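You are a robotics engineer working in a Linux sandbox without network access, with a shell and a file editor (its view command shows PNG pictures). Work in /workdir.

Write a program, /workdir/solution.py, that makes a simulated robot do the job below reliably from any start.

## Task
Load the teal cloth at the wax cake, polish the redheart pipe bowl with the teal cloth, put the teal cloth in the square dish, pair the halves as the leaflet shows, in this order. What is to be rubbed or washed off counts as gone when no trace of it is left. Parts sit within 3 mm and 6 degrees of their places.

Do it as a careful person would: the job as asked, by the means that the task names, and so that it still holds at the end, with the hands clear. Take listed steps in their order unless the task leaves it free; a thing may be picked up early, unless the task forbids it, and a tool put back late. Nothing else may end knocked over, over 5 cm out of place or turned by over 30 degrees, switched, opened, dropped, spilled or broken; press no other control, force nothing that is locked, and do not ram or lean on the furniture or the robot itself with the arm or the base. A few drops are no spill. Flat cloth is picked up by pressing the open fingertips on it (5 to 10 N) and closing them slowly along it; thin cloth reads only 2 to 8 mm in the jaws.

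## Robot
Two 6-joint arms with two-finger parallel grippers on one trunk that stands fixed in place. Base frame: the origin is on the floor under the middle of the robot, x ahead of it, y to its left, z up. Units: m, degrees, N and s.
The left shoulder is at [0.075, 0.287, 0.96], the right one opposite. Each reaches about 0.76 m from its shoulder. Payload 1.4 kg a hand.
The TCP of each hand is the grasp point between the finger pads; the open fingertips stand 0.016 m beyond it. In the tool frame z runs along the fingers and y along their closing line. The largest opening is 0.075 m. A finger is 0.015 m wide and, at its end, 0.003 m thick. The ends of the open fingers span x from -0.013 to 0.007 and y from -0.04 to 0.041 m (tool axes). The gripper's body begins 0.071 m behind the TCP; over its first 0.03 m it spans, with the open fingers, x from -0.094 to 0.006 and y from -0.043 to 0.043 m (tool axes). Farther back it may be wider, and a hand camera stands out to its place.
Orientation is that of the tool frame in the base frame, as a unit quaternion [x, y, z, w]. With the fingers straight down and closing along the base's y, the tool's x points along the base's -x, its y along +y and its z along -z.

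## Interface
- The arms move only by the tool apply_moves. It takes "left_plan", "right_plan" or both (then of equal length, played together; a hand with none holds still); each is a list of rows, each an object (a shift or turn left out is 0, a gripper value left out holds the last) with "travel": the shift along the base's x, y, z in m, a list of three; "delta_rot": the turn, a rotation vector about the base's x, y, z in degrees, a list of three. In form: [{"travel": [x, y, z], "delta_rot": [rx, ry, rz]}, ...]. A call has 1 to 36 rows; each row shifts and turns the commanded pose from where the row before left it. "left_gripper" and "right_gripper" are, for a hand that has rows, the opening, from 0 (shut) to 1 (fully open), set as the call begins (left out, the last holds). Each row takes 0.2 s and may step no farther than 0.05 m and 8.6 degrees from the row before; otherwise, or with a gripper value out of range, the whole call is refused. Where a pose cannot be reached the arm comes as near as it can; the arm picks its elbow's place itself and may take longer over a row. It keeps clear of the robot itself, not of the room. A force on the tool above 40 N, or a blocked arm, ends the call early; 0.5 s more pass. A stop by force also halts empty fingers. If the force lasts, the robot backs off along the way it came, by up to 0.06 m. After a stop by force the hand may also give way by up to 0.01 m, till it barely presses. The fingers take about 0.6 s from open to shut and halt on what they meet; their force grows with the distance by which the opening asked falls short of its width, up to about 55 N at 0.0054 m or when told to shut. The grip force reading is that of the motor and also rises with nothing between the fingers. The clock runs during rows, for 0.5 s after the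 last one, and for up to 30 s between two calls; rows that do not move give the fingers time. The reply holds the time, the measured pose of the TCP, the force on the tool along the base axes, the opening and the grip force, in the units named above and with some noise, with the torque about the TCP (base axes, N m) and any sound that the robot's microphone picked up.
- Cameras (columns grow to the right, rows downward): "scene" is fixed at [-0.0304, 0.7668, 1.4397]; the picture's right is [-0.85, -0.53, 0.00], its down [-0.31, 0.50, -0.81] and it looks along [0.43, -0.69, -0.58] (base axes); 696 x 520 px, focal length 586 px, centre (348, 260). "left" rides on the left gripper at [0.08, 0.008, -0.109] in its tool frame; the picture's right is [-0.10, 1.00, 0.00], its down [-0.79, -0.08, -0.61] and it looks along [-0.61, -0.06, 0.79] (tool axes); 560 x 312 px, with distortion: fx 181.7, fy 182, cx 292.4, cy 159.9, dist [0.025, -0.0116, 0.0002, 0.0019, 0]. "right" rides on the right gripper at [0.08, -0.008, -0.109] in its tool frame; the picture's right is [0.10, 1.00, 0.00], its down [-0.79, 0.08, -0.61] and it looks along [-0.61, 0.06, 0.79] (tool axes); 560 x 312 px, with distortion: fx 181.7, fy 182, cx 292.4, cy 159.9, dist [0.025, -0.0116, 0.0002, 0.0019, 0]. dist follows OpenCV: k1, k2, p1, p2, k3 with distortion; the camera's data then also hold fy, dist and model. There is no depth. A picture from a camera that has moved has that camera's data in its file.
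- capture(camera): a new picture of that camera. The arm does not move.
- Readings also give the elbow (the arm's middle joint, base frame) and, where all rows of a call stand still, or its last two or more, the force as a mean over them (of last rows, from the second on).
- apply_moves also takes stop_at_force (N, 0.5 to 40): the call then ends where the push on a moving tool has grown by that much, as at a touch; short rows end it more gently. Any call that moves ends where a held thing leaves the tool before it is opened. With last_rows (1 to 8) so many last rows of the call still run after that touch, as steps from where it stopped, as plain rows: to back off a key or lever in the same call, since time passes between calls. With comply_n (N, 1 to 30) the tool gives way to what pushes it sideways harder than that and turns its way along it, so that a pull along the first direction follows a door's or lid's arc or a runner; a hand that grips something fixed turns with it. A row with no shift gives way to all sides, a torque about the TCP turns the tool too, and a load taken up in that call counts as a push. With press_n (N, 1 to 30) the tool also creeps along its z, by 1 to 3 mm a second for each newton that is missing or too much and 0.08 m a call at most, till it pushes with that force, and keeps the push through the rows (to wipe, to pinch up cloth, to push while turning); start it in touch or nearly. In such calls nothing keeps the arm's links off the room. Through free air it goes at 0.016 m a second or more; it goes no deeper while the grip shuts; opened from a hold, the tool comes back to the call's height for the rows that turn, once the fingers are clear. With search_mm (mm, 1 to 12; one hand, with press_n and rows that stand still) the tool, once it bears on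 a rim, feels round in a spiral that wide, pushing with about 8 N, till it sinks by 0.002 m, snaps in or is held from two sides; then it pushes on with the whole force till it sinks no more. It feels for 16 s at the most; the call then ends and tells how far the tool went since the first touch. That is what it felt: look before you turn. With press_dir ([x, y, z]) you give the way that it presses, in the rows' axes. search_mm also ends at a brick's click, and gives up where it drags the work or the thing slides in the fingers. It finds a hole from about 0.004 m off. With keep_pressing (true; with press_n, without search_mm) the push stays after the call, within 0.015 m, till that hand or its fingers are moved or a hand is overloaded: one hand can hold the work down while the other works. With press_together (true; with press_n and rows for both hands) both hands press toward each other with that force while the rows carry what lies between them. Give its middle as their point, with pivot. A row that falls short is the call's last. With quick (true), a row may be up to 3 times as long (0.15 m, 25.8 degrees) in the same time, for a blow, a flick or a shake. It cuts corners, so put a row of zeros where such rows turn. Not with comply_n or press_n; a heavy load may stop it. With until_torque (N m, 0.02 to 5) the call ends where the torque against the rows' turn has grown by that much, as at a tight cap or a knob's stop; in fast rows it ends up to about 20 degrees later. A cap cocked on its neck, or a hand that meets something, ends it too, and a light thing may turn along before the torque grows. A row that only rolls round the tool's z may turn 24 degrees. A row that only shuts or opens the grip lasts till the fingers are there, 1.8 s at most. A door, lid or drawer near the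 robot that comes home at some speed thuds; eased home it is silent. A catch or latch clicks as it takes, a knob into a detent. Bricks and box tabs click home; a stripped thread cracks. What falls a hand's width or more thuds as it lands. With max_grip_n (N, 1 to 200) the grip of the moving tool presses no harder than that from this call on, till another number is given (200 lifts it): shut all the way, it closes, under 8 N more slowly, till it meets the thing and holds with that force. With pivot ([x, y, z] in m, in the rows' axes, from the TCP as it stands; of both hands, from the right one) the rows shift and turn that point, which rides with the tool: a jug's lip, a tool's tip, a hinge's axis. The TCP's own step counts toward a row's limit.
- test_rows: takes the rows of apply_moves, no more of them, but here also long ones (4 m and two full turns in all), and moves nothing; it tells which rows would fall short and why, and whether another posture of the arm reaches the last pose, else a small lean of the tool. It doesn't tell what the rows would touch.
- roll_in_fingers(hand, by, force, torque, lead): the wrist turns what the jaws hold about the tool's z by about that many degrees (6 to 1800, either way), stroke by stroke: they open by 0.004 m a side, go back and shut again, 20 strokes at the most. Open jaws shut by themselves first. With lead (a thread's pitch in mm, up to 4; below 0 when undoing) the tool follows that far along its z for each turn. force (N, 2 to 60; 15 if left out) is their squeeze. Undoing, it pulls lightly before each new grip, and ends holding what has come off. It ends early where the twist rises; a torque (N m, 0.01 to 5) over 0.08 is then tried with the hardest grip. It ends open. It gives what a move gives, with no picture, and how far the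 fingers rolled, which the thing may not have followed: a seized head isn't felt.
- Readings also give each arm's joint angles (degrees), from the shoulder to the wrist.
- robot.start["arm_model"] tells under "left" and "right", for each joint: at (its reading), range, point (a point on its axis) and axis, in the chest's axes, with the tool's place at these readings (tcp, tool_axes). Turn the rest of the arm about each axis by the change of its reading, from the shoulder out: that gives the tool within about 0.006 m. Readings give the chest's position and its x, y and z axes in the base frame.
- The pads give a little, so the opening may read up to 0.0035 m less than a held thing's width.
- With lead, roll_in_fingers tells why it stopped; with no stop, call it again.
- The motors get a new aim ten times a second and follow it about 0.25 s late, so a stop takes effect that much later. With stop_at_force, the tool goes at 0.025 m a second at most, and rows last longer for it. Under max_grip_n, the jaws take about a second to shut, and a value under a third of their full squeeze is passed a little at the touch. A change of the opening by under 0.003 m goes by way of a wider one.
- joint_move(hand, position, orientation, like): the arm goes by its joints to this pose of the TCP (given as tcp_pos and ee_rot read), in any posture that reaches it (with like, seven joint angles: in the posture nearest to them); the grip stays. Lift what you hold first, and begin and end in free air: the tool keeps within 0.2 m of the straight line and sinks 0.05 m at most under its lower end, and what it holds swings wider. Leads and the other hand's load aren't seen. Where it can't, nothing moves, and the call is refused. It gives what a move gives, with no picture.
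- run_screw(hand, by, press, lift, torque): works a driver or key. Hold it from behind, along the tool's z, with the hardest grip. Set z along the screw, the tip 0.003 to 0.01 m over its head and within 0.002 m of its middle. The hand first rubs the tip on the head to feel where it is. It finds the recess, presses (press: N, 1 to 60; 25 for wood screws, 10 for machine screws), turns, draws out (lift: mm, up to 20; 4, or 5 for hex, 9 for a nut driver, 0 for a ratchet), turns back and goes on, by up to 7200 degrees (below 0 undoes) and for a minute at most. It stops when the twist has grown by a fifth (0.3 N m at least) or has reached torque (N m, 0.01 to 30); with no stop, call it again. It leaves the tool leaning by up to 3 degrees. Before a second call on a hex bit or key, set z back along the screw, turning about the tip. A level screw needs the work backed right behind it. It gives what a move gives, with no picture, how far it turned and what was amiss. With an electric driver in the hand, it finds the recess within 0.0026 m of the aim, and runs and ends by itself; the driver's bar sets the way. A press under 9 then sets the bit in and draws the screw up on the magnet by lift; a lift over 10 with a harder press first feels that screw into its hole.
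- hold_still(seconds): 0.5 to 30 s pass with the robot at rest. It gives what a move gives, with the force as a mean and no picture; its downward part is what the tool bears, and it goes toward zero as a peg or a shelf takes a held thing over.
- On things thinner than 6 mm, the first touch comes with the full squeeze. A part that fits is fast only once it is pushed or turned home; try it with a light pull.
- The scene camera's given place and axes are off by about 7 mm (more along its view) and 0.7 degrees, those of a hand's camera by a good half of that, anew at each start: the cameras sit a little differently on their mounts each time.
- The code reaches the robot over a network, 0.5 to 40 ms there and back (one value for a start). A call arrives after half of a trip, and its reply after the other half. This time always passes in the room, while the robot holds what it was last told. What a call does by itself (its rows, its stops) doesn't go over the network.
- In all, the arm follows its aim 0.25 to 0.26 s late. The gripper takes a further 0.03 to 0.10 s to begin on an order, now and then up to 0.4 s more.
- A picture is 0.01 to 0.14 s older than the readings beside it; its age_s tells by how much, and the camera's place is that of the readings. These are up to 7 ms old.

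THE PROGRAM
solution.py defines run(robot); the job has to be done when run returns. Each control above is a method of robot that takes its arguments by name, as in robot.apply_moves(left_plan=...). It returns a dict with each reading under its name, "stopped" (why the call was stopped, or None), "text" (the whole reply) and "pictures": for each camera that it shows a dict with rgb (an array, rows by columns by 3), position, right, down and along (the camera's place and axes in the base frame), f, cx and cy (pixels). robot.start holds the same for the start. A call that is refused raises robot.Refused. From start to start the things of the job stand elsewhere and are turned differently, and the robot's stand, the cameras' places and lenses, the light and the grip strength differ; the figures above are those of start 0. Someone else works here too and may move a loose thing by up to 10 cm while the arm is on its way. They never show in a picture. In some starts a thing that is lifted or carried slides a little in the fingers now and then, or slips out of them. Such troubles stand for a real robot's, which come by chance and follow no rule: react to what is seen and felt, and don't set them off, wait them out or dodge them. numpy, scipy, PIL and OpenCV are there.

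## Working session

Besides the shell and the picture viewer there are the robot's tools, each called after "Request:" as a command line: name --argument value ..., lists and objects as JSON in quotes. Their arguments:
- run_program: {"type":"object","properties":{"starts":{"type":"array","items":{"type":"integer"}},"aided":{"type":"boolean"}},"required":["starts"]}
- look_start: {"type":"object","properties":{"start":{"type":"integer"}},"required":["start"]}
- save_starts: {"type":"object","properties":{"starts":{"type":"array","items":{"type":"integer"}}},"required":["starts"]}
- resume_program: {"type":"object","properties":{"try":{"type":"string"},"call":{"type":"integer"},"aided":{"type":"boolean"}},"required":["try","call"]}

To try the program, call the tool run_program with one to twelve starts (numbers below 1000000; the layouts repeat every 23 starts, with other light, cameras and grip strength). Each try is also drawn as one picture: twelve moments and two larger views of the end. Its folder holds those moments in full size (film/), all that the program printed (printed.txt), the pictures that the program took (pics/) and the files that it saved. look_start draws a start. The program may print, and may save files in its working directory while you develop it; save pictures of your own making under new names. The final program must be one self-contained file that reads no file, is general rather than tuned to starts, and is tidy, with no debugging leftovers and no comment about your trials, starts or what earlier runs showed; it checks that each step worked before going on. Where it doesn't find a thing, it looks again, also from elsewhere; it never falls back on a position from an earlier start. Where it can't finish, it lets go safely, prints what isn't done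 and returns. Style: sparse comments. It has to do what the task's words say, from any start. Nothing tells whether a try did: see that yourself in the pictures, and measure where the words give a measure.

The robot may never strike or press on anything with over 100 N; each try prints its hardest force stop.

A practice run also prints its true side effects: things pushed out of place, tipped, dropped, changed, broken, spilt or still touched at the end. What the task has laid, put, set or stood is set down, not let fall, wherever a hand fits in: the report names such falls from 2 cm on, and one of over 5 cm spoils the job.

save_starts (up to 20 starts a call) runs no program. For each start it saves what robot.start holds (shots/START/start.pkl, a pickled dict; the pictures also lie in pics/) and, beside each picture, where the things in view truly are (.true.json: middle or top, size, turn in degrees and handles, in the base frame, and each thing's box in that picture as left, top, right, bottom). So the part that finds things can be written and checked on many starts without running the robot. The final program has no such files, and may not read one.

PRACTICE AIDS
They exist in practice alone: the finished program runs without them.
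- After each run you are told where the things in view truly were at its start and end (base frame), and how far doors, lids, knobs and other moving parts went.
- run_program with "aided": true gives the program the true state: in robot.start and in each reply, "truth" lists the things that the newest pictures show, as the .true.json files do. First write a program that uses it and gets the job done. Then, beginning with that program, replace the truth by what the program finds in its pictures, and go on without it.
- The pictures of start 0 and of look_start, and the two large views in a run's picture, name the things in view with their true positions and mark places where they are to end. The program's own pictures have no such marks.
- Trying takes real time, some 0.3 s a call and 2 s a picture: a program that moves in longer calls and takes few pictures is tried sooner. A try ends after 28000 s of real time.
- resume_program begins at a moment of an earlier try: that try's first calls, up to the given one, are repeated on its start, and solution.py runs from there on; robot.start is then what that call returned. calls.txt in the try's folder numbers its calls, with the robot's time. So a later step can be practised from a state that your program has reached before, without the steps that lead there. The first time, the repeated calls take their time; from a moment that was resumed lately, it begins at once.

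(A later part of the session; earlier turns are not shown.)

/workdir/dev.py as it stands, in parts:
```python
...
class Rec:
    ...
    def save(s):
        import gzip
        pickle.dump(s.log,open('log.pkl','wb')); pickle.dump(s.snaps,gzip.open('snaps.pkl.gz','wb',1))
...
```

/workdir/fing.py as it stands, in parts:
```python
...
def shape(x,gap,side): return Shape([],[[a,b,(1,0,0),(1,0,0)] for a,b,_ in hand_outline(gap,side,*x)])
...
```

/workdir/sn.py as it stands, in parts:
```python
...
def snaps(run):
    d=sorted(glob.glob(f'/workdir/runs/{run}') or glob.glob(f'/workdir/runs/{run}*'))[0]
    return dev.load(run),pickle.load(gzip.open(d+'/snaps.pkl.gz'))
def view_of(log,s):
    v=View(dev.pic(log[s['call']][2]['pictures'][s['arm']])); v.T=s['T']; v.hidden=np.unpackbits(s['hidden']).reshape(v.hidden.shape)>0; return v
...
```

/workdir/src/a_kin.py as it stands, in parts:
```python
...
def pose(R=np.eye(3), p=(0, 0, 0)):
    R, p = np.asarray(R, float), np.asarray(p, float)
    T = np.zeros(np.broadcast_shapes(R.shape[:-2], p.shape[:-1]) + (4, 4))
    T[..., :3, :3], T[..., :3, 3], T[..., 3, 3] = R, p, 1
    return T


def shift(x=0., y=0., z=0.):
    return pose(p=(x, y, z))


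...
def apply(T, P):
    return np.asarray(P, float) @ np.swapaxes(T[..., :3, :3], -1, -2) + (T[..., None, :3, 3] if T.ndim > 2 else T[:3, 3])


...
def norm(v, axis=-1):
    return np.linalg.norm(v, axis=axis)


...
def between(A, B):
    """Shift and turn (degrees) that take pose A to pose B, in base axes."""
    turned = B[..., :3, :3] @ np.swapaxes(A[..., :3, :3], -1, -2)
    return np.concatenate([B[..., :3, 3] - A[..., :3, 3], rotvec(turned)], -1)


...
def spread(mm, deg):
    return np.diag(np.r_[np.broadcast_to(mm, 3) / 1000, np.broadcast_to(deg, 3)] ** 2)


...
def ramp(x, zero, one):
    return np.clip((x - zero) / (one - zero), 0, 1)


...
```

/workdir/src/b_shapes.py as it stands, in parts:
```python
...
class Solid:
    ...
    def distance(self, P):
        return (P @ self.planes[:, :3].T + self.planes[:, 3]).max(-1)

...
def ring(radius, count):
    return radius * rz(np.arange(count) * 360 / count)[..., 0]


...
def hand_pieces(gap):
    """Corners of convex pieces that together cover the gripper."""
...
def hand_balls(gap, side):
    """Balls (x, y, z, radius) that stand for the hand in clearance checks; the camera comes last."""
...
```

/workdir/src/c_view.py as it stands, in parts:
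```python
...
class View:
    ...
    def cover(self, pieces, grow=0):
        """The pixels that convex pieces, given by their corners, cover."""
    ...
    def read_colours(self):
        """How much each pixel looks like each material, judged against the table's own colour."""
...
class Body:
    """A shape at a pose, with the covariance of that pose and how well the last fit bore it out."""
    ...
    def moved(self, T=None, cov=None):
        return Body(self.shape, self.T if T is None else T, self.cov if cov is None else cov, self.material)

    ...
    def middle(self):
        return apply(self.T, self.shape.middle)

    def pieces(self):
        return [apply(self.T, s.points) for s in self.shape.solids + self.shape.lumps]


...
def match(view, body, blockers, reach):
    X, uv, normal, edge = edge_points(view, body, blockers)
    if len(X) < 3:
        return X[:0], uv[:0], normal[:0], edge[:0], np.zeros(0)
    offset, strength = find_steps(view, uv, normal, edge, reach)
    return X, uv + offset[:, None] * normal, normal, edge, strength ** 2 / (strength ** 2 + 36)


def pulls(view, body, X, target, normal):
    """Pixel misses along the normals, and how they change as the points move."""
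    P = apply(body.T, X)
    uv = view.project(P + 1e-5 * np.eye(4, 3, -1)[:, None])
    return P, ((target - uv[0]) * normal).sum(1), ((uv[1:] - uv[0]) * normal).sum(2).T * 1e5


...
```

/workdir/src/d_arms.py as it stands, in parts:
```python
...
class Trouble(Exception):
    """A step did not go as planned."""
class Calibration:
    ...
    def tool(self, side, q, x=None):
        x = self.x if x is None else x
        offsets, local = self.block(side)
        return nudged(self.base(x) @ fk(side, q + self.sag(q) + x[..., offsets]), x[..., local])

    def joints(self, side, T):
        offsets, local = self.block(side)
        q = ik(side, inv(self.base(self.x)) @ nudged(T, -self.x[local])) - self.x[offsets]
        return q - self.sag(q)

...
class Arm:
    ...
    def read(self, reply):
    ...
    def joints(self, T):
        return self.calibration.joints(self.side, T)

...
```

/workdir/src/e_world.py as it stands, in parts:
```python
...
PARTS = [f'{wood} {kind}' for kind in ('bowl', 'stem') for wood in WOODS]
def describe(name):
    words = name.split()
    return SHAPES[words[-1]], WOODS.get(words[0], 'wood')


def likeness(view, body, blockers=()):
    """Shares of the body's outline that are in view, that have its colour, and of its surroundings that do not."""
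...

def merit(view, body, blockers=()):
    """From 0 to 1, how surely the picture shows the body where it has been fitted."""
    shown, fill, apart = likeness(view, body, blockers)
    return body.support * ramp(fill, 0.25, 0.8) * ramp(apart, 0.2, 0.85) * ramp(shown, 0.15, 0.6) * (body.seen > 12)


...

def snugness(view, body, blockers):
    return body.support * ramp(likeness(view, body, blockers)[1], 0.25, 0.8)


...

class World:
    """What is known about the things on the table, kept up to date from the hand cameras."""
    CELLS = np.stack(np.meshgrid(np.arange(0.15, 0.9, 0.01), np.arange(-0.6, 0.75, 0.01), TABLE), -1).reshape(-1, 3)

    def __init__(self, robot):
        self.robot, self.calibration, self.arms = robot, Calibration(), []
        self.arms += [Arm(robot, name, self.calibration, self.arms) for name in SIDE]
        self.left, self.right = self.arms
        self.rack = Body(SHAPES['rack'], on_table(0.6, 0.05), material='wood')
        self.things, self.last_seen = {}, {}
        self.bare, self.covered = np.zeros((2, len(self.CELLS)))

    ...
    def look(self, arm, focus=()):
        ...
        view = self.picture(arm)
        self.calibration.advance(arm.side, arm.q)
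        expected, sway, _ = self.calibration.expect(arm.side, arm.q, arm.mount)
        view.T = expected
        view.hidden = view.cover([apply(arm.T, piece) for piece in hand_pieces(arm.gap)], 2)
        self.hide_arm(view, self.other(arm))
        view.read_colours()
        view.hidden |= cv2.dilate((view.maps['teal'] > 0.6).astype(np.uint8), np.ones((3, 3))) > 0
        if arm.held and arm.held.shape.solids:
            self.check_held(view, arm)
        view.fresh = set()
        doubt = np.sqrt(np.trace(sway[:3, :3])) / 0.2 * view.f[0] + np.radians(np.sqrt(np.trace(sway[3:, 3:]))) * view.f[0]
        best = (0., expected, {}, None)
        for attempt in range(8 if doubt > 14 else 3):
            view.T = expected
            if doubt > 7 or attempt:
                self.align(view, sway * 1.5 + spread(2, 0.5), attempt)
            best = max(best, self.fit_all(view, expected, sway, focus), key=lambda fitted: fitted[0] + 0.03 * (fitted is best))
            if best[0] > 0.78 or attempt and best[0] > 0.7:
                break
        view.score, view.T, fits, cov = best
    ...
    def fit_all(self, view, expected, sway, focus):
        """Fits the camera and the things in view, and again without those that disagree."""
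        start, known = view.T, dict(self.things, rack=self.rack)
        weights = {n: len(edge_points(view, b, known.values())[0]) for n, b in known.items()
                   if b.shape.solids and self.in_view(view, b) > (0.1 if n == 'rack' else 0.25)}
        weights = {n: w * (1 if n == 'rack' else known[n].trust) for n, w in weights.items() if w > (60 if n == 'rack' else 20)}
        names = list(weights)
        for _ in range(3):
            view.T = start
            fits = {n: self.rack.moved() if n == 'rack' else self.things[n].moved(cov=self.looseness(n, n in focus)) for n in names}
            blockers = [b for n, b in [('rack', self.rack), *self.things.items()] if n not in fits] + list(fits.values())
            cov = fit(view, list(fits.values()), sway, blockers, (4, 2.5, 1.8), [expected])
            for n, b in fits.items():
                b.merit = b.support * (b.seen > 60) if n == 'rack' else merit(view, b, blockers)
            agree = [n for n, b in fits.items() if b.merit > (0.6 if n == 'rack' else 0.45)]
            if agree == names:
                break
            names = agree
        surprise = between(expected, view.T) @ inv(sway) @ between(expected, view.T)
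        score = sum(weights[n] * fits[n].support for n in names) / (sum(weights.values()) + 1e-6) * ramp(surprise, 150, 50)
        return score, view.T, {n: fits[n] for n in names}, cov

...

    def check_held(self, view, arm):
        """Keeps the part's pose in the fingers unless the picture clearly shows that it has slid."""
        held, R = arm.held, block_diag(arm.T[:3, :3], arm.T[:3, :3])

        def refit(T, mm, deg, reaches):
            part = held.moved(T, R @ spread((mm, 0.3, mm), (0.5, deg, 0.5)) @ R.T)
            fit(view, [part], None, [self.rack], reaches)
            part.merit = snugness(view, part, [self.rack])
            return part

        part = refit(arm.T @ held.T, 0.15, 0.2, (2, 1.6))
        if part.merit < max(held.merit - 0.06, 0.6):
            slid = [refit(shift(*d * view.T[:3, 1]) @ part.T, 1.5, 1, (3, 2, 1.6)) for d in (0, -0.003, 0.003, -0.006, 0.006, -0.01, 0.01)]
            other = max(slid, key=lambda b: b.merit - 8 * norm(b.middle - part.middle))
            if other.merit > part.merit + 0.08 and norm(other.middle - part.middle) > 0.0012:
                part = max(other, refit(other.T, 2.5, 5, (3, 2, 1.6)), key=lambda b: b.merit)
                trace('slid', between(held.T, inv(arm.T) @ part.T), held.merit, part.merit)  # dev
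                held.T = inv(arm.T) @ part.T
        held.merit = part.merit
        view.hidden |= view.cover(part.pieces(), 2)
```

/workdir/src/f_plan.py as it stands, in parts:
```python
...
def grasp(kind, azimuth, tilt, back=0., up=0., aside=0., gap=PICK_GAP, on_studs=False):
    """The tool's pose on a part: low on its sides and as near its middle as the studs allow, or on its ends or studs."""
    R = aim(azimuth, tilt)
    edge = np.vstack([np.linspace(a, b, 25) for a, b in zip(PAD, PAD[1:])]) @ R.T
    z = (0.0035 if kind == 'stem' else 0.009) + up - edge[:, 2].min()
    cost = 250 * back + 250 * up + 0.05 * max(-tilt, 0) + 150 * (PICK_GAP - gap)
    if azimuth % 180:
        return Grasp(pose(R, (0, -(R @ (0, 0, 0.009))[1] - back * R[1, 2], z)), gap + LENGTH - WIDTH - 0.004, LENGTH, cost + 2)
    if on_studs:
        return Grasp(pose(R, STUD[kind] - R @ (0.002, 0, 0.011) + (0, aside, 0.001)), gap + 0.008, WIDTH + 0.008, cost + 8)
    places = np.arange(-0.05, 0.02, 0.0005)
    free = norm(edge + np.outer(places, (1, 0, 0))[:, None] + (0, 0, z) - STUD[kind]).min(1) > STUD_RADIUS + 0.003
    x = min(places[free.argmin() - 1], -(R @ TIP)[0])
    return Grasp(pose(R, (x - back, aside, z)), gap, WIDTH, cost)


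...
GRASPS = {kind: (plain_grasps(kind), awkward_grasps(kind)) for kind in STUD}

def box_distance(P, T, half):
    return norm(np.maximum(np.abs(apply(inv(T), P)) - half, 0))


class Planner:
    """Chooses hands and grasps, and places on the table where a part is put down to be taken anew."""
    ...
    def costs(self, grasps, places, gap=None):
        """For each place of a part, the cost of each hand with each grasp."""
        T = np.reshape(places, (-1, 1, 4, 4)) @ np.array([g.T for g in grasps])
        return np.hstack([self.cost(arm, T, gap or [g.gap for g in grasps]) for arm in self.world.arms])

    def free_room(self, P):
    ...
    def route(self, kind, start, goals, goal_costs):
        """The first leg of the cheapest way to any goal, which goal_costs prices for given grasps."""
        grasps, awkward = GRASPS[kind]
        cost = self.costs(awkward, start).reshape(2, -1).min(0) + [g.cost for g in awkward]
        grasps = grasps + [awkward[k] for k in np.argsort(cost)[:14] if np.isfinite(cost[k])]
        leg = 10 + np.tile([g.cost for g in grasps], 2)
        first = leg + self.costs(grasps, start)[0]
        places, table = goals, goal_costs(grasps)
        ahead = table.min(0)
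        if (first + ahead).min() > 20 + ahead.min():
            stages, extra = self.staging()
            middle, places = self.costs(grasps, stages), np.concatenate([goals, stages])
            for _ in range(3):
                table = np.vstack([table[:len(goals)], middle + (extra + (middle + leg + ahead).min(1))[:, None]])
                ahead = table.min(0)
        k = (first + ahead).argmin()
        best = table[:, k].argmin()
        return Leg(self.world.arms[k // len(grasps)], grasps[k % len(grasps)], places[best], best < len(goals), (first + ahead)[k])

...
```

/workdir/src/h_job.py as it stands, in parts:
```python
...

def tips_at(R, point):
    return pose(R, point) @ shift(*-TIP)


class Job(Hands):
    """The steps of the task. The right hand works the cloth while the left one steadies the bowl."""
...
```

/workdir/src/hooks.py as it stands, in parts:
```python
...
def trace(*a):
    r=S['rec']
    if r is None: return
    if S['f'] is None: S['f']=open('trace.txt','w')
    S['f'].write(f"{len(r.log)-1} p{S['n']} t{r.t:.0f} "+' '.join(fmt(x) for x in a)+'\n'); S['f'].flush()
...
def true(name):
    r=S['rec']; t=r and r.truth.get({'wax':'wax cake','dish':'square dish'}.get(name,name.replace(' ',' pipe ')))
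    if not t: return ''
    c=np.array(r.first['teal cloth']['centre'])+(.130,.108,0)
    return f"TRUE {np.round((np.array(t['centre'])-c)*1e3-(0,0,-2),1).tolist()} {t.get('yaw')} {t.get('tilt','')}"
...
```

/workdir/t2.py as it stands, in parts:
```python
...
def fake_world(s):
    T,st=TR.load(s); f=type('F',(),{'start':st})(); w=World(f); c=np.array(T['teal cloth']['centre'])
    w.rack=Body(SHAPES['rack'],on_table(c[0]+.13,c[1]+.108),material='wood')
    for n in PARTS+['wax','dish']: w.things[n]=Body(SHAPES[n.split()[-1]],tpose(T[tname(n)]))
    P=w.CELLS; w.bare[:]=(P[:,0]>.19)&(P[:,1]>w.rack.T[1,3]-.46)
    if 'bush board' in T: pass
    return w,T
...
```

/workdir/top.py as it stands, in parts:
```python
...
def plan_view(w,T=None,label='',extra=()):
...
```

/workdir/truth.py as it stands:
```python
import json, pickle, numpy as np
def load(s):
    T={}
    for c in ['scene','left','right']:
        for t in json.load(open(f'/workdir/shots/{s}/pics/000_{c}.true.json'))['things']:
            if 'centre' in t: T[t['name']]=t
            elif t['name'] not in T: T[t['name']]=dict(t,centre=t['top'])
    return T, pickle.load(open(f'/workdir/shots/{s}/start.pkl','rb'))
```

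```bash
cd /workdir && cat > sl2.py <<'E'
"""synthetic slides on the carry looks"""
from sn import *
def snug(view,part,blockers):
    X,target,normal,edge,trust=match(view,part,blockers,1.8)
    across=np.abs(normal[:,1])>.7
    if across.sum()<5: return 0.
    miss=pulls(view,part,X,target,normal)[1]
    _,fill,apart=likeness(view,part,blockers)
    return (trust/(1+(miss/1.1)**4))[across].mean()*(.5+.5*ramp(fill,.4,.85))*(.5+.5*ramp(apart,.5,.9))
def check(view,held,tool,rack):
    R=block_diag(tool[:3,:3],tool[:3,:3])
    def refit(T,mm,deg,reaches):
        part=held.moved(T,R@spread((mm,.3,mm),(.5,deg,.5))@R.T); fit(view,[part],None,[],reaches); part.merit=snug(view,part,[]); return part
    part=refit(held.T,.4,.4,(2,1.6)); other=part
    if part.merit<.75:
        sl=[refit(shift(z=-d)@tool@pose(ry(a))@inv(tool)@held.T,1.5,2,(3,2)) for d in(-.003,0,.003,.006,.009,.013) for a in(0,-10,10,-22,22)]
        other=max(sl,key=lambda b:b.merit-8*norm(b.middle-part.middle)-.003*norm(between(b.T,part.T)[3:]))
    return part,other
out=[]
for run in sys.argv[1:]:
    log,S=snaps(run); last=None
    for k,s in enumerate(S,1):
        n=s['held'] and s['held'][0]; first=n and n!=last; last=n
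        if not first: continue
        v=view_of(log,s); side=SIDE[s['arm']]; v.hidden=v.cover([apply(s['tool'],p) for p in hand_pieces(log[s['call']][2].get(s['arm']+'_finger_gap',.026))],2); v.read_colours()
        row=[]
        for d,a in((0,0),(.003,0),(.006,0),(.004,12),(.002,-15),(.01,5)):
            T=shift(z=d)@s['tool']@pose(ry(a))@inv(s['tool'])@s['held'][1]
            held=Body(describe(n)[0],T,material=describe(n)[1]); p,o=check(v,held,s['tool'],None)
            e=between(o.T,s['held'][1]); row.append(f"{p.merit:.2f}>{o.merit:.2f} {norm(o.middle-apply(s['held'][1],o.shape.middle))*1e3:4.1f},{norm(e[3:]):2.0f}")
        print(run[9:],k,n[:3]+n.split()[1][0],' | '.join(row))
E
time python sl2.py 017_start1 017_start4 017_start7 017_start9 017_start13
```

```text
1 19 redb 0.76>0.76  0.3, 0 | 0.15>0.84  2.9, 4 | 0.09>0.85  3.0, 4 | 0.15>0.85  3.1, 4 | 0.23>0.85  3.1, 4 | 0.11>0.85  3.5, 4
1 55 boxb 0.46>0.46  1.9, 1 | 0.05>0.46  2.0, 1 | 0.05>0.46  2.0, 1 | 0.07>0.46  1.8, 0 | 0.18>0.46  3.7, 4 | 0.02>0.46  4.6, 5
1 67 holb 0.70>0.70  0.7, 0 | 0.20>0.70  0.8, 0 | 0.16>0.70  0.8, 0 | 0.28>0.70  0.9, 0 | 0.23>0.70  0.8, 0 | 0.15>0.70  1.1, 0
1 77 holb 0.66>0.68  1.4, 0 | 0.11>0.68  1.4, 0 | 0.07>0.68  1.4, 0 | 0.06>0.71  4.4,11 | 0.20>0.69  2.8, 6 | 0.02>0.69  2.2, 4
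1 88 reds 0.82>0.82  0.0, 0 | 0.09>0.84  0.6, 0 | 0.11>0.84  0.6, 0 | 0.17>0.85  1.7, 1 | 0.40>0.74  2.0, 1 | 0.15>0.86  1.9, 1
1 99 boxs 0.78>0.78  0.4, 0 | 0.28>0.92  3.0, 9 | 0.25>0.92  2.9, 9 | 0.47>0.91  2.6, 9 | 0.08>0.91  4.4,14 | 0.15>0.91  3.7,16
1 110 boxs 0.39>0.41  0.7, 0 | 0.05>0.40  0.7, 0 | 0.07>0.40  0.6, 0 | 0.10>0.43  3.7, 1 | 0.17>0.38  4.6, 2 | 0.14>0.44  4.2, 1
1 120 hols 0.55>0.54  0.5, 0 | 0.53>0.54  1.2, 0 | 0.15>0.54  1.3, 0 | 0.33>0.54  2.2, 1 | 0.18>0.59  4.5,14 | 0.10>0.54  2.5, 2
1 129 hols 0.39>0.45  1.9,10 | 0.13>0.46  1.5,10 | 0.14>0.46  1.2,10 | 0.13>0.47  1.1,10 | 0.23>0.45  1.1, 7 | 0.22>0.43  2.8, 5
4 19 redb 0.93>0.93  0.2, 0 | 0.22>0.93  0.3, 0 | 0.06>0.93  0.3, 0 | 0.06>0.94  0.1, 1 | 0.41>0.92  2.1, 4 | 0.04>0.94  1.1, 3
4 29 boxb 0.45>0.45  0.4, 1 | 0.07>0.45  0.4, 1 | 0.03>0.46  5.0, 8 | 0.02>0.46  5.1, 8 | 0.17>0.45  4.6, 8 | 0.01>0.45  2.1, 3
4 42 reds 0.63>0.62  1.3, 1 | 0.09>0.62  1.3, 1 | 0.12>0.62  1.3, 1 | 0.13>0.63  0.4, 1 | 0.17>0.64  2.5, 2 | 0.14>0.63  0.1, 1
4 54 boxs 0.88>0.88  0.2, 0 | 0.33>0.89  0.6, 0 | 0.28>0.89  0.5, 0 | 0.35>0.88  0.6, 0 | 0.07>0.90  1.9, 3 | 0.11>0.88  0.9, 1
4 62 boxs 0.46>0.46  0.4, 0 | 0.07>0.46  0.4, 0 | 0.20>0.46  0.4, 0 | 0.12>0.46  1.2, 1 | 0.20>0.41  1.7, 1 | 0.22>0.46  1.5, 1
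4 74 hols 0.63>0.69  2.5, 1 | 0.15>0.69  3.2, 8 | 0.19>0.69  2.5, 1 | 0.20>0.70  3.3, 1 | 0.28>0.67  3.8,11 | 0.35>0.71  3.5, 1
7 21 boxb 0.90>0.90  0.1, 0 | 0.27>0.90  0.4, 0 | 0.19>0.90  0.4, 0 | 0.38>0.90  0.5, 0 | 0.25>0.90  0.1, 0 | 0.23>0.90  0.4, 0
7 29 boxb 0.44>0.46  0.8, 1 | 0.05>0.46  0.7, 1 | 0.06>0.46  0.7, 1 | 0.08>0.45  0.8, 1 | 0.12>0.45  0.3, 1 | 0.05>0.45  0.8, 1
7 66 reds 0.80>0.80  0.3, 1 | 0.17>0.82  0.2, 1 | 0.17>0.82  0.2, 1 | 0.06>0.81  0.8, 1 | 0.13>0.83  1.1, 2 | 0.05>0.81  1.1, 1
7 74 reds 0.79>0.79  0.1, 0 | 0.07>0.83  0.4, 1 | 0.05>0.83  0.4, 1 | 0.04>0.85  1.5, 1 | 0.32>0.73  1.7, 1 | 0.13>0.85  1.7, 1
7 86 boxs 0.85>0.85  0.3, 0 | 0.35>0.85  1.3, 0 | 0.26>0.85  1.3, 0 | 0.29>0.84  1.9, 1 | 0.19>0.85  1.1, 2 | 0.10>0.85  1.4, 1
7 96 boxs 0.37>0.38  2.1, 1 | 0.09>0.39  2.1, 1 | 0.23>0.39  2.1, 1 | 0.16>0.39  3.9, 1 | 0.21>0.39  3.9, 1 | 0.21>0.39  3.4, 1
7 110 hols 0.92>0.92  0.4, 0 | 0.23>0.93  0.6, 0 | 0.18>0.93  0.6, 0 | 0.16>0.94  1.6, 1 | 0.52>0.90  1.3, 0 | 0.23>0.94  1.9, 1
9 19 redb 0.92>0.92  0.2, 0 | 0.31>0.92  2.6, 5 | 0.15>0.92  2.6, 5 | 0.21>0.92  2.7, 5 | 0.33>0.92  2.6, 5 | 0.14>0.93  2.9, 5
9 47 boxb 0.45>0.45  0.2, 0 | 0.06>0.45  0.2, 1 | 0.07>0.47  4.3, 7 | 0.10>0.47  4.4, 7 | 0.14>0.46  4.0, 7 | 0.08>0.45  1.8, 3
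9 59 holb 0.58>0.72  3.4,16 | 0.06>0.72  3.4,16 | 0.12>0.66  0.4, 4 | 0.08>0.70  3.1,15 | 0.16>0.67  0.6, 4 | 0.13>0.71  3.2,15
9 67 holb 0.94>0.94  0.8, 0 | 0.04>0.96  2.2, 0 | 0.01>0.96  2.2, 0 | 0.01>0.97  3.9,12 | 0.30>0.95  3.9, 4 | 0.01>0.97  1.8, 4
9 76 reds 0.62>0.61  1.7, 1 | 0.23>0.61  1.7, 1 | 0.16>0.61  1.7, 1 | 0.12>0.62  0.6, 1 | 0.18>0.64  6.4,13 | 0.17>0.58  0.7, 0
9 89 boxs 0.88>0.88  0.3, 0 | 0.44>0.88  0.5, 0 | 0.45>0.88  0.5, 0 | 0.24>0.88  0.5, 0 | 0.20>0.89  3.7, 3 | 0.15>0.88  0.7, 1
9 97 boxs 0.33>0.35  2.3, 1 | 0.06>0.35  2.3, 1 | 0.08>0.35  2.3, 1 | 0.12>0.35  3.3, 1 | 0.19>0.34  5.9,18 | 0.21>0.36  8.7,14
9 114 hols 0.81>0.81  0.3, 0 | 0.15>0.84  1.3, 1 | 0.08>0.84  1.3, 1 | 0.14>0.85  2.5, 1 | 0.27>0.72  1.8, 1 | 0.26>0.85  3.0, 1
13 19 redb 0.76>0.76  0.2, 0 | 0.47>0.76  0.4, 0 | 0.15>0.76  0.4, 0 | 0.48>0.75  0.5, 1 | 0.30>0.75  0.3, 1 | 0.24>0.76  0.4, 0
13 29 redb 0.95>0.95  0.2, 0 | 0.13>0.95  0.3, 0 | 0.11>0.95  0.3, 0 | 0.12>0.95  0.6, 1 | 0.45>0.95  2.3, 5 | 0.10>0.95  2.3, 5
13 42 boxb 0.46>0.46  0.6, 1 | 0.17>0.46  1.2, 0 | 0.13>0.46  1.2, 0 | 0.22>0.45  2.5,11 | 0.16>0.46  0.8, 1 | 0.07>0.47  3.5, 7
13 55 holb 0.88>0.88  0.2, 0 | 0.26>0.88  0.7, 1 | 0.16>0.88  0.7, 1 | 0.21>0.84  3.5,11 | 0.30>0.90  1.4, 3 | 0.14>0.91  2.3, 4
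13 65 reds 0.68>0.68  0.6, 1 | 0.16>0.68  0.7, 1 | 0.11>0.68  0.7, 1 | 0.10>0.68  0.1, 1 | 0.16>0.67  1.6, 1 | 0.14>0.68  0.6, 1
13 84 boxs 0.94>0.94  0.2, 0 | 0.40>0.94  0.3, 0 | 0.38>0.94  0.6, 0 | 0.40>0.94  2.0, 1 | 0.08>0.92  4.0,15 | 0.10>0.94  1.5, 1
13 94 boxs 0.43>0.43  0.6, 0 | 0.13>0.43  0.6, 0 | 0.10>0.43  0.7, 0 | 0.10>0.44  0.4, 0 | 0.26>0.36  2.4, 4 | 0.09>0.44  0.8, 1
13 111 hols 0.42>0.43  1.8, 1 | 0.18>0.43  1.8, 1 | 0.14>0.43  1.8, 1 | 0.17>0.43  2.5, 2 | 0.39>0.39  6.1,14 | 0.28>0.43  2.9, 2
real	0m36.671s
user	0m36.788s
sys	0m0.068s
```

```bash
cd /workdir && python - <<'E'
import cv2,numpy as np
ims=[]
for s in (11,12,22,18,19,2):
    im=cv2.imread(f'shots/{s}/pics/000_scene.png')[60:480,0:520].copy(); cv2.putText(im,str(s),(5,25),0,.8,(0,0,255),2); ims.append(im)
cv2.imwrite('v/a.jpg',np.vstack([np.hstack(ims[:3]),np.hstack(ims[3:])]),[1,88])
import truth
for s in (11,12,22,0):
    T,_=truth.load(s); print(s,[(n,t.get('centre'),t.get('size')) for n,t in T.items() if 'pipe' not in n])
E
```

```text
11 [('teal cloth', [0.505, -0.098, 0.742], None), ('wax cake', [0.399, -0.082, 0.755], [0.05, 0.075, 0.03]), ('square dish', [0.278, -0.335, 0.748], [0.125, 0.105, 0.016]), ('small drill bush', [0.475, 0.389, 0.758], [0.016, 0.016, 0.022])]
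12 [('teal cloth', [0.505, 0.052, 0.742], None), ('wax cake', [0.42, -0.044, 0.755], [0.05, 0.075, 0.03]), ('square dish', [0.3, -0.188, 0.748], [0.125, 0.105, 0.016])]
22 [('teal cloth', [0.455, -0.048, 0.742], None), ('wax cake', [0.352, -0.163, 0.755], [0.05, 0.075, 0.03]), ('square dish', [0.316, -0.332, 0.744], [0.11, 0.09]), ('small drill bush', [0.465, 0.439, 0.758], [0.016, 0.016, 0.022])]
0 [('teal cloth', [0.455, 0.002, 0.742], None), ('wax cake', [0.429, -0.115, 0.755], [0.05, 0.075, 0.03]), ('square dish', [0.27, -0.134, 0.748], [0.125, 0.105, 0.016])]
```

View /workdir/v/a.jpg

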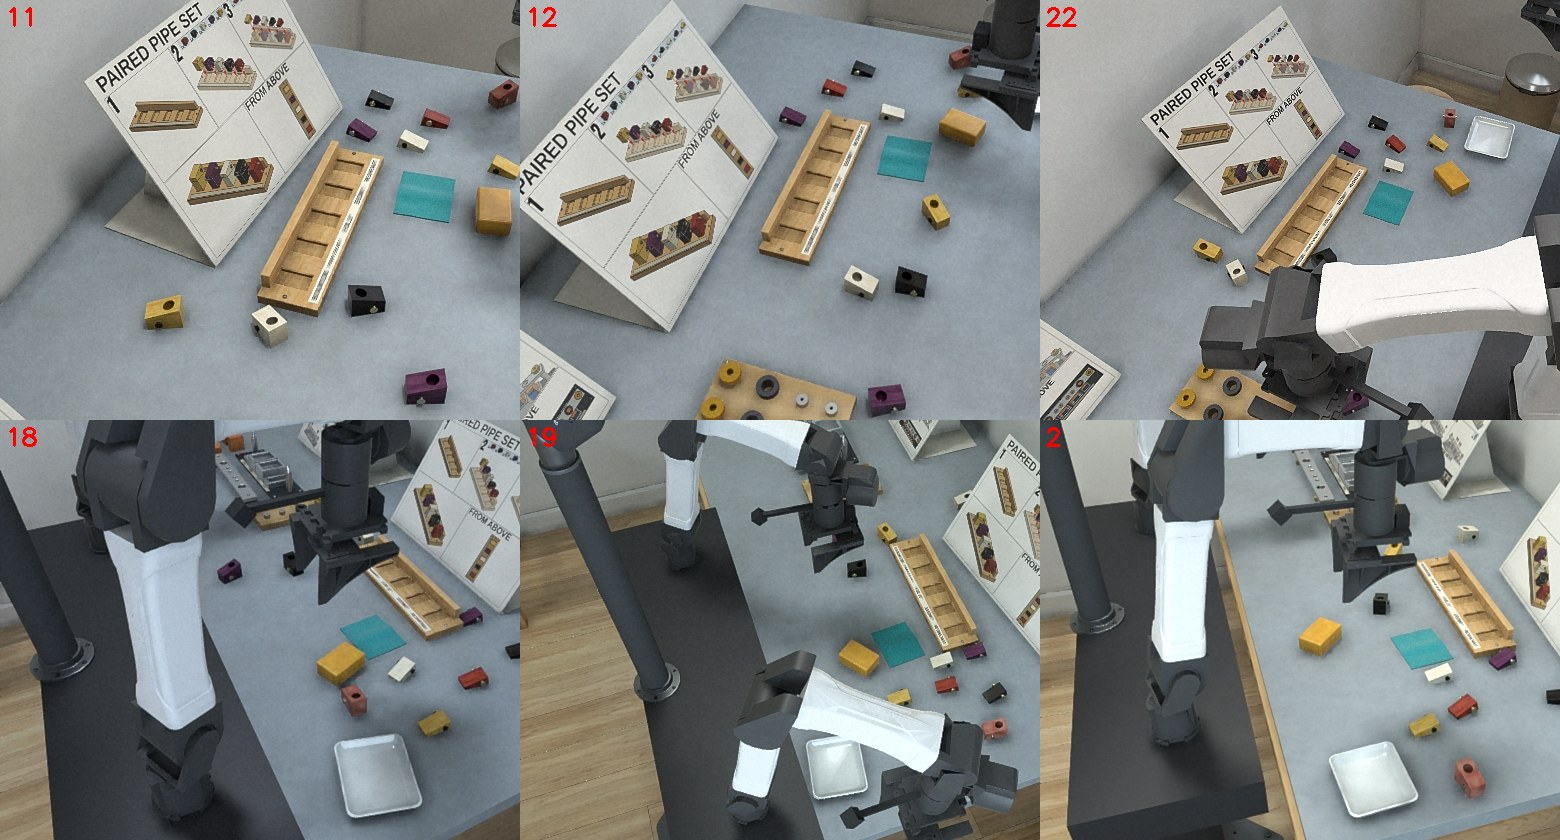

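```bash
cd /workdir && cp -r src old/src017 && python - <<'E'
import re
def sub(f,a,b,n=1):
    s=open(f).read(); assert s.count(a)>=1,(f,a); open(f,'w').write(s.replace(a,b) if n==0 else s.replace(a,b,n))
f='src/e_world.py'
sub(f,'''def merit(view, body, blockers=()):
    """From 0 to 1, how surely the picture shows the body where it has been fitted."""
    shown, fill, apart = likeness(view, body, blockers)
    return body.support * ramp(fill, 0.25, 0.8) * ramp(apart, 0.2, 0.85) * ramp(shown, 0.15, 0.6) * (body.seen > 12)
''','''def merit(view, body, blockers=(), expected=False):
    """From 0 to 1, how surely the picture shows the body as fitted. Where it was expected, good edges are enough."""
    shown, fill, apart = likeness(view, body, blockers)
    colour = max(ramp(fill, 0.25, 0.8) * ramp(apart, 0.2, 0.85), expected * 0.85 * ramp(body.support, 0.5, 0.72))
    return body.support * colour * ramp(shown, 0.15, 0.6) * (body.seen > 12)
''')
sub(f,'''def snugness(view, body, blockers):
    return body.support * ramp(likeness(view, body, blockers)[1], 0.25, 0.8)
''','''def snugness(view, part, rack):
    """How well a held part fits by its cross edges, which alone move when it slides in the fingers."""
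    X, target, normal, _, trust = match(view, part, (), 1.8)
    across = np.abs(normal[:, 1]) > 0.7
    if across.sum() < 5:
        return 0.
    _, fill, apart = likeness(view, part, [rack])
    miss = pulls(view, part, X, target, normal)[1]
    return (trust / (1 + (miss / 1.1) ** 4))[across].mean() * (1 + ramp(fill, 0.4, 0.85)) * (1 + ramp(apart, 0.5, 0.9)) / 4
''')
sub(f,'''class World:
''','''class Things(dict):
    def __missing__(self, name):
        raise Trouble(f'the {name} is lost from sight')


class World:
''')
sub(f,"self.things, self.last_seen = {}, {}","self.things, self.last_seen = Things(), {}")
sub(f,'''        if arm.held and arm.held.shape.solids:
            self.check_held(view, arm)
''','''        if arm.held and arm.held.shape.solids:
            if arm.held.name in focus:
                self.check_held(view, arm)
            view.hidden |= view.cover(arm.held.moved(arm.T @ arm.held.T).pieces(), 3)
''')
sub(f,"merit(view, b, blockers)\n            agree","merit(view, b, blockers, True)\n            agree")
s=open(f).read(); i=s.index('    def check_held')
open(f,'w').write(s[:i]+'''    def check_held(self, view, arm):
        """Keeps the part's pose in the fingers unless the picture clearly shows that it has slid."""
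        held, R = arm.held, block_diag(arm.T[:3, :3], arm.T[:3, :3])

        def refit(T, mm, deg, reaches):
            part = held.moved(T, R @ spread((mm, 0.3, mm), (0.5, deg, 0.5)) @ R.T)
            fit(view, [part], None, (), reaches)
            part.merit = snugness(view, part, self.rack)
            return part

        part = refit(arm.T @ held.T, 0.4, 0.4, (2, 1.6))
        if part.merit < 0.6:
            slid = [refit(shift(z=-drop / 1000) @ arm.T @ pose(ry(pitch)) @ held.T, 1.5, 2, (3, 2))
                    for drop in (-3, 0, 3, 6, 9, 13, 18) for pitch in (0, -10, 10, -22, 22)]
            other = max(slid, key=lambda b: b.merit - 8 * norm(b.middle - part.middle) - 0.005 * norm(between(b.T, part.T)[3:]))
            if other.merit > 1.5 * part.merit + 0.07:
                trace('SLID', between(held.T, inv(arm.T) @ other.T), part.merit, other.merit)  # dev
                held.T = inv(arm.T) @ other.T

    def home(self, name):
        wood, kind = name.split()
        return self.rack.T @ POCKETS[wood] @ (SEAT if kind == 'stem' else np.eye(4))

    def examine(self, view, name):
        """Fits a part that should be in the rack, lying flat on its seat or askew. Tells whether it is in its place."""
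        home, others = self.home(name), [self.rack] + [b for n, b in self.things.items() if n != name]
        R = block_diag(home[:3, :3], home[:3, :3])

        def refit(x, y, z, pitch, cov, doubt):
            part = Body(describe(name)[0], home @ pose(ry(pitch), np.array([x, y, z]) / 1000), R @ cov @ R.T, describe(name)[1])
            fit(view, [part], None, others, (3, 2, 1.6))
            part.merit = merit(view, part, others, True)
            return part.merit - doubt, part

        if 'stem' in name:
            flat, shifts = spread((2, 1.5, 0.25), (0.3, 0.3, 2.5)), ((-5, 0), (-10, 0), (0, 4), (0, -4))
            askew = [(x, y, z, pitch) for y in (-3, 0, 3) for x, z, pitch in ((3, 6, -8), (8, 7, -14), (14, 9, -15))]
        else:
            flat, shifts = spread((0.7, 0.7, 0.3), (0.4, 0.4, 1.2)), ()
            askew = [(x, y, z, pitch) for y in (-3, 0, 3) for x, z, pitch in ((-4, 3, 6), (-10, 3.5, 7), (0, 5, 0))]
        fits = [refit(0, 0, 0, 0, flat, 0)]
        if fits[0][0] < 0.8:
            fits += [refit(x, y, 0, 0, flat, 0.06) for x, y in shifts] + [refit(*a, spread(2, 4), 0.12) for a in askew]
        part = max(fits, key=lambda f: f[0])[1]
        off = between(np.eye(4), inv(home) @ part.T)
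        trace('examine', name, off, part.merit, fits[0][0], true(name))  # dev
        if part.merit < 0.5:
            return False
        part.trust, self.things[name] = max(part.merit, 0.7), part
        return norm(off[:3]) < 0.0026 and norm(off[3:]) < 5
''')

f='src/f_plan.py'
sub(f,"x = min(places[free.argmin() - 1], -(R @ TIP)[0])","x = min(places[free.argmin() - 1] - 0.001, -(R @ TIP)[0])")
sub(f,'''def box_distance''','''def tips_at(R, point):
    return pose(R, point) @ shift(*-TIP)


def box_distance''')
sub(f,'''        return np.hstack([self.cost(arm, T, gap or [g.gap for g in grasps]) for arm in self.world.arms])
''','''        return np.hstack([self.cost(arm, T, gap or [g.gap for g in grasps]) + (np.inf if arm.held else 0) for arm in self.world.arms])

    def pick_costs(self, grasps, start):
        """As costs, but shy of the poses that have failed before."""
        T, cost = start @ np.array([g.T for g in grasps]), self.costs(grasps, start).reshape(2, -1)
        for arm, failed in self.world.mishaps:
            apart = between(T, failed)
            cost[self.world.arms.index(arm)] += 6 * ramp(norm(apart[:, :3]), 0.015, 0.005) * ramp(norm(apart[:, 3:]), 9, 2)
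        return cost + [g.cost for g in grasps]
''')
sub(f,'''        cost = self.costs(awkward, start).reshape(2, -1).min(0) + [g.cost for g in awkward]
''','''        cost = self.pick_costs(awkward, start).min(0)
''')
sub(f,"first = leg + self.costs(grasps, start)[0]","first = 10 + self.pick_costs(grasps, start).ravel()")
open(f,'a').write('''
    def drag(self, part, grasps):
        """A hand, its pose with the shut tips on top of a part, and a shift that brings the part nearer to a grasp."""
        solid, corners = part.shape.solids[0], np.vstack(part.pieces())
        ways = np.vstack([ring(length, 16) for length in (0.03, 0.055, 0.08)])
        swept = corners + np.linspace(0, 1, 9)[:, None, None, None] * ways[:, None]
        room = np.min([box_distance(swept, *b) for b in self.boxes], 0).min(-1)
        ways = ways[(room[1:] > np.minimum(room[0], 0.007)).all(0)]
        if not len(ways):
            raise Trouble('a part is hemmed in')
        reach = np.min([norm((part.middle + ways)[:, :2] - (0.06, 0.3 * side)) for side in (1, -1)], 0)
        worth = np.minimum(self.costs(grasps, pose(p=ways) @ part.T).min(1), 20) + 100 * np.maximum(reach, 0.62) + 30 * norm(ways)

        along = np.array([-0.017, 0.004, 0.012] if len(part.shape.edges) > 12 else [-0.013, -0.006, 0.002, 0.01])
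        points = apply(part.T, part.shape.middle + np.outer(along, (1, 0, 0)))
        planes = solid.planes @ inv(part.T)
        planes = planes[planes[:, 2] > 0.2]
        points[:, 2] = (-(points[:, :2] @ planes[:, :2].T + planes[:, 3]) / planes[:, 2]).min(1)
        veer, tilt, roll = np.meshgrid((-20, -8, 0, 8, 20), (10, 25, 38, 46, 52, 57, 62, 67), np.arange(-105, 106, 15))
        options = []
        for arm in (arm for arm in self.world.arms if not arm.held):
            azimuth = np.degrees(np.arctan2(part.middle[1] - 0.3 * arm.side, part.middle[0] - 0.06))
            R = (aim(azimuth + veer, tilt) @ rz(roll)).reshape(-1, 3, 3)
            T = tips_at(R, points[:, None] + 0.003 * UP).reshape(-1, 4, 4)
            balls = hand_balls(0, arm.side)[8:]
            own = (solid.distance(apply(inv(part.T) @ T, balls[:, :3])) - balls[:, 3]).min(1)
            cost = self.cost(arm, T, 0) + 20 * ramp(own, 0.002, -0.002) + np.outer(1 + 0 * along, 0.03 * np.abs(roll) + 0.05 * tilt).ravel()
            cost += 100 * norm(apply(T, [TIP])[:, 0, :2] - part.middle[:2])
            for k in np.argsort(cost)[:8]:
                total = cost[k] + worth + np.maximum(*[self.cost(arm, pose(p=s * ways) @ T[k], 0) for s in (0.5, 1)])
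                options.append((total.min(), arm, inv(part.T) @ T[k], ways[total.argmin()]))
        best = min(options, key=lambda option: option[0])
        if not np.isfinite(best[0]):
            raise Trouble('a part is out of reach')
        return best[1:]
''')
sub('src/h_job.py','''def tips_at(R, point):
    return pose(R, point) @ shift(*-TIP)


''','')
sub('src/e_world.py',"self.things, self.last_seen = Things(), {}","self.things, self.last_seen, self.mishaps = Things(), {}, []")
E
cat > t3.py <<'E'
from top import *
ims=[]
for s,n,gone in ((11,'boxwood bowl',PARTS[1:5]),(12,'purpleheart stem',PARTS[:6]+PARTS[7:]),(19,'holly bowl',PARTS[:2]),(18,'purpleheart stem',PARTS[:6]+PARTS[7:])):
    w,T=fake_world(s)
    for g in gone: w.things[g].T=w.home(g)
    t=time.time(); p=Planner(w,[n]); arm,poke,way=p.drag(w.things[n],GRASPS[n.split()[1]][0]); G=w.things[n].T@poke
    q=arm.joints(G); B=hand_balls(0,arm.side)
    print(s,arm.name,'way',way*1e3,'q',q,'tip',apply(poke,TIP)*1e3,'cost',p.cost(arm,G[None],0),'low',(apply(G,B[:,:3])[:,2]-B[:,3]-TABLE)[-8:]*1e3,f'{time.time()-t:.1f}s')
    ims.append(plan_view(w,T,str(s),[apply(G,P) for P in hand_pieces(0)]+[P+way for P in w.things[n].pieces()])[:400])
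save(ims,2)
E
python t3.py
```

```text
11 left way [-73.91  30.61   0.  ] q [-2.53 76.72 48.14 -7.33 -2.15 28.85] tip [ 4.    0.   30.51] cost [0.] low [ 83.48  58.76 123.24  98.52  98.54  74.38  45.39   8.63] 0.1s
12 right way [-30.61 -73.91   0.  ] q [ 23.45  82.34  46.23 -10.91  -5.66 -78.02] tip [-14.95  -0.    14.25] cost [6.26] low [20.53 68.29 32.42 80.18 57.89 65.36 54.07 31.18] 0.1s
19 left way [-73.91  30.61   0.  ] q [  8.47  74.82  52.    -8.75 -10.83  24.16] tip [ 4.   -0.   30.51] cost [0.08] low [ 83.48  58.76 123.24  98.52  98.54  74.38  45.39   8.63] 0.1s
18 right way [ -0. -55.   0.] q [16.83 68.45 49.76 25.56 13.79 18.32] tip [ 0.05  0.   18.36] cost [0.47] low [ 90.47  90.47 122.48 122.48 129.3  109.15  82.53  51.53] 0.2s
```

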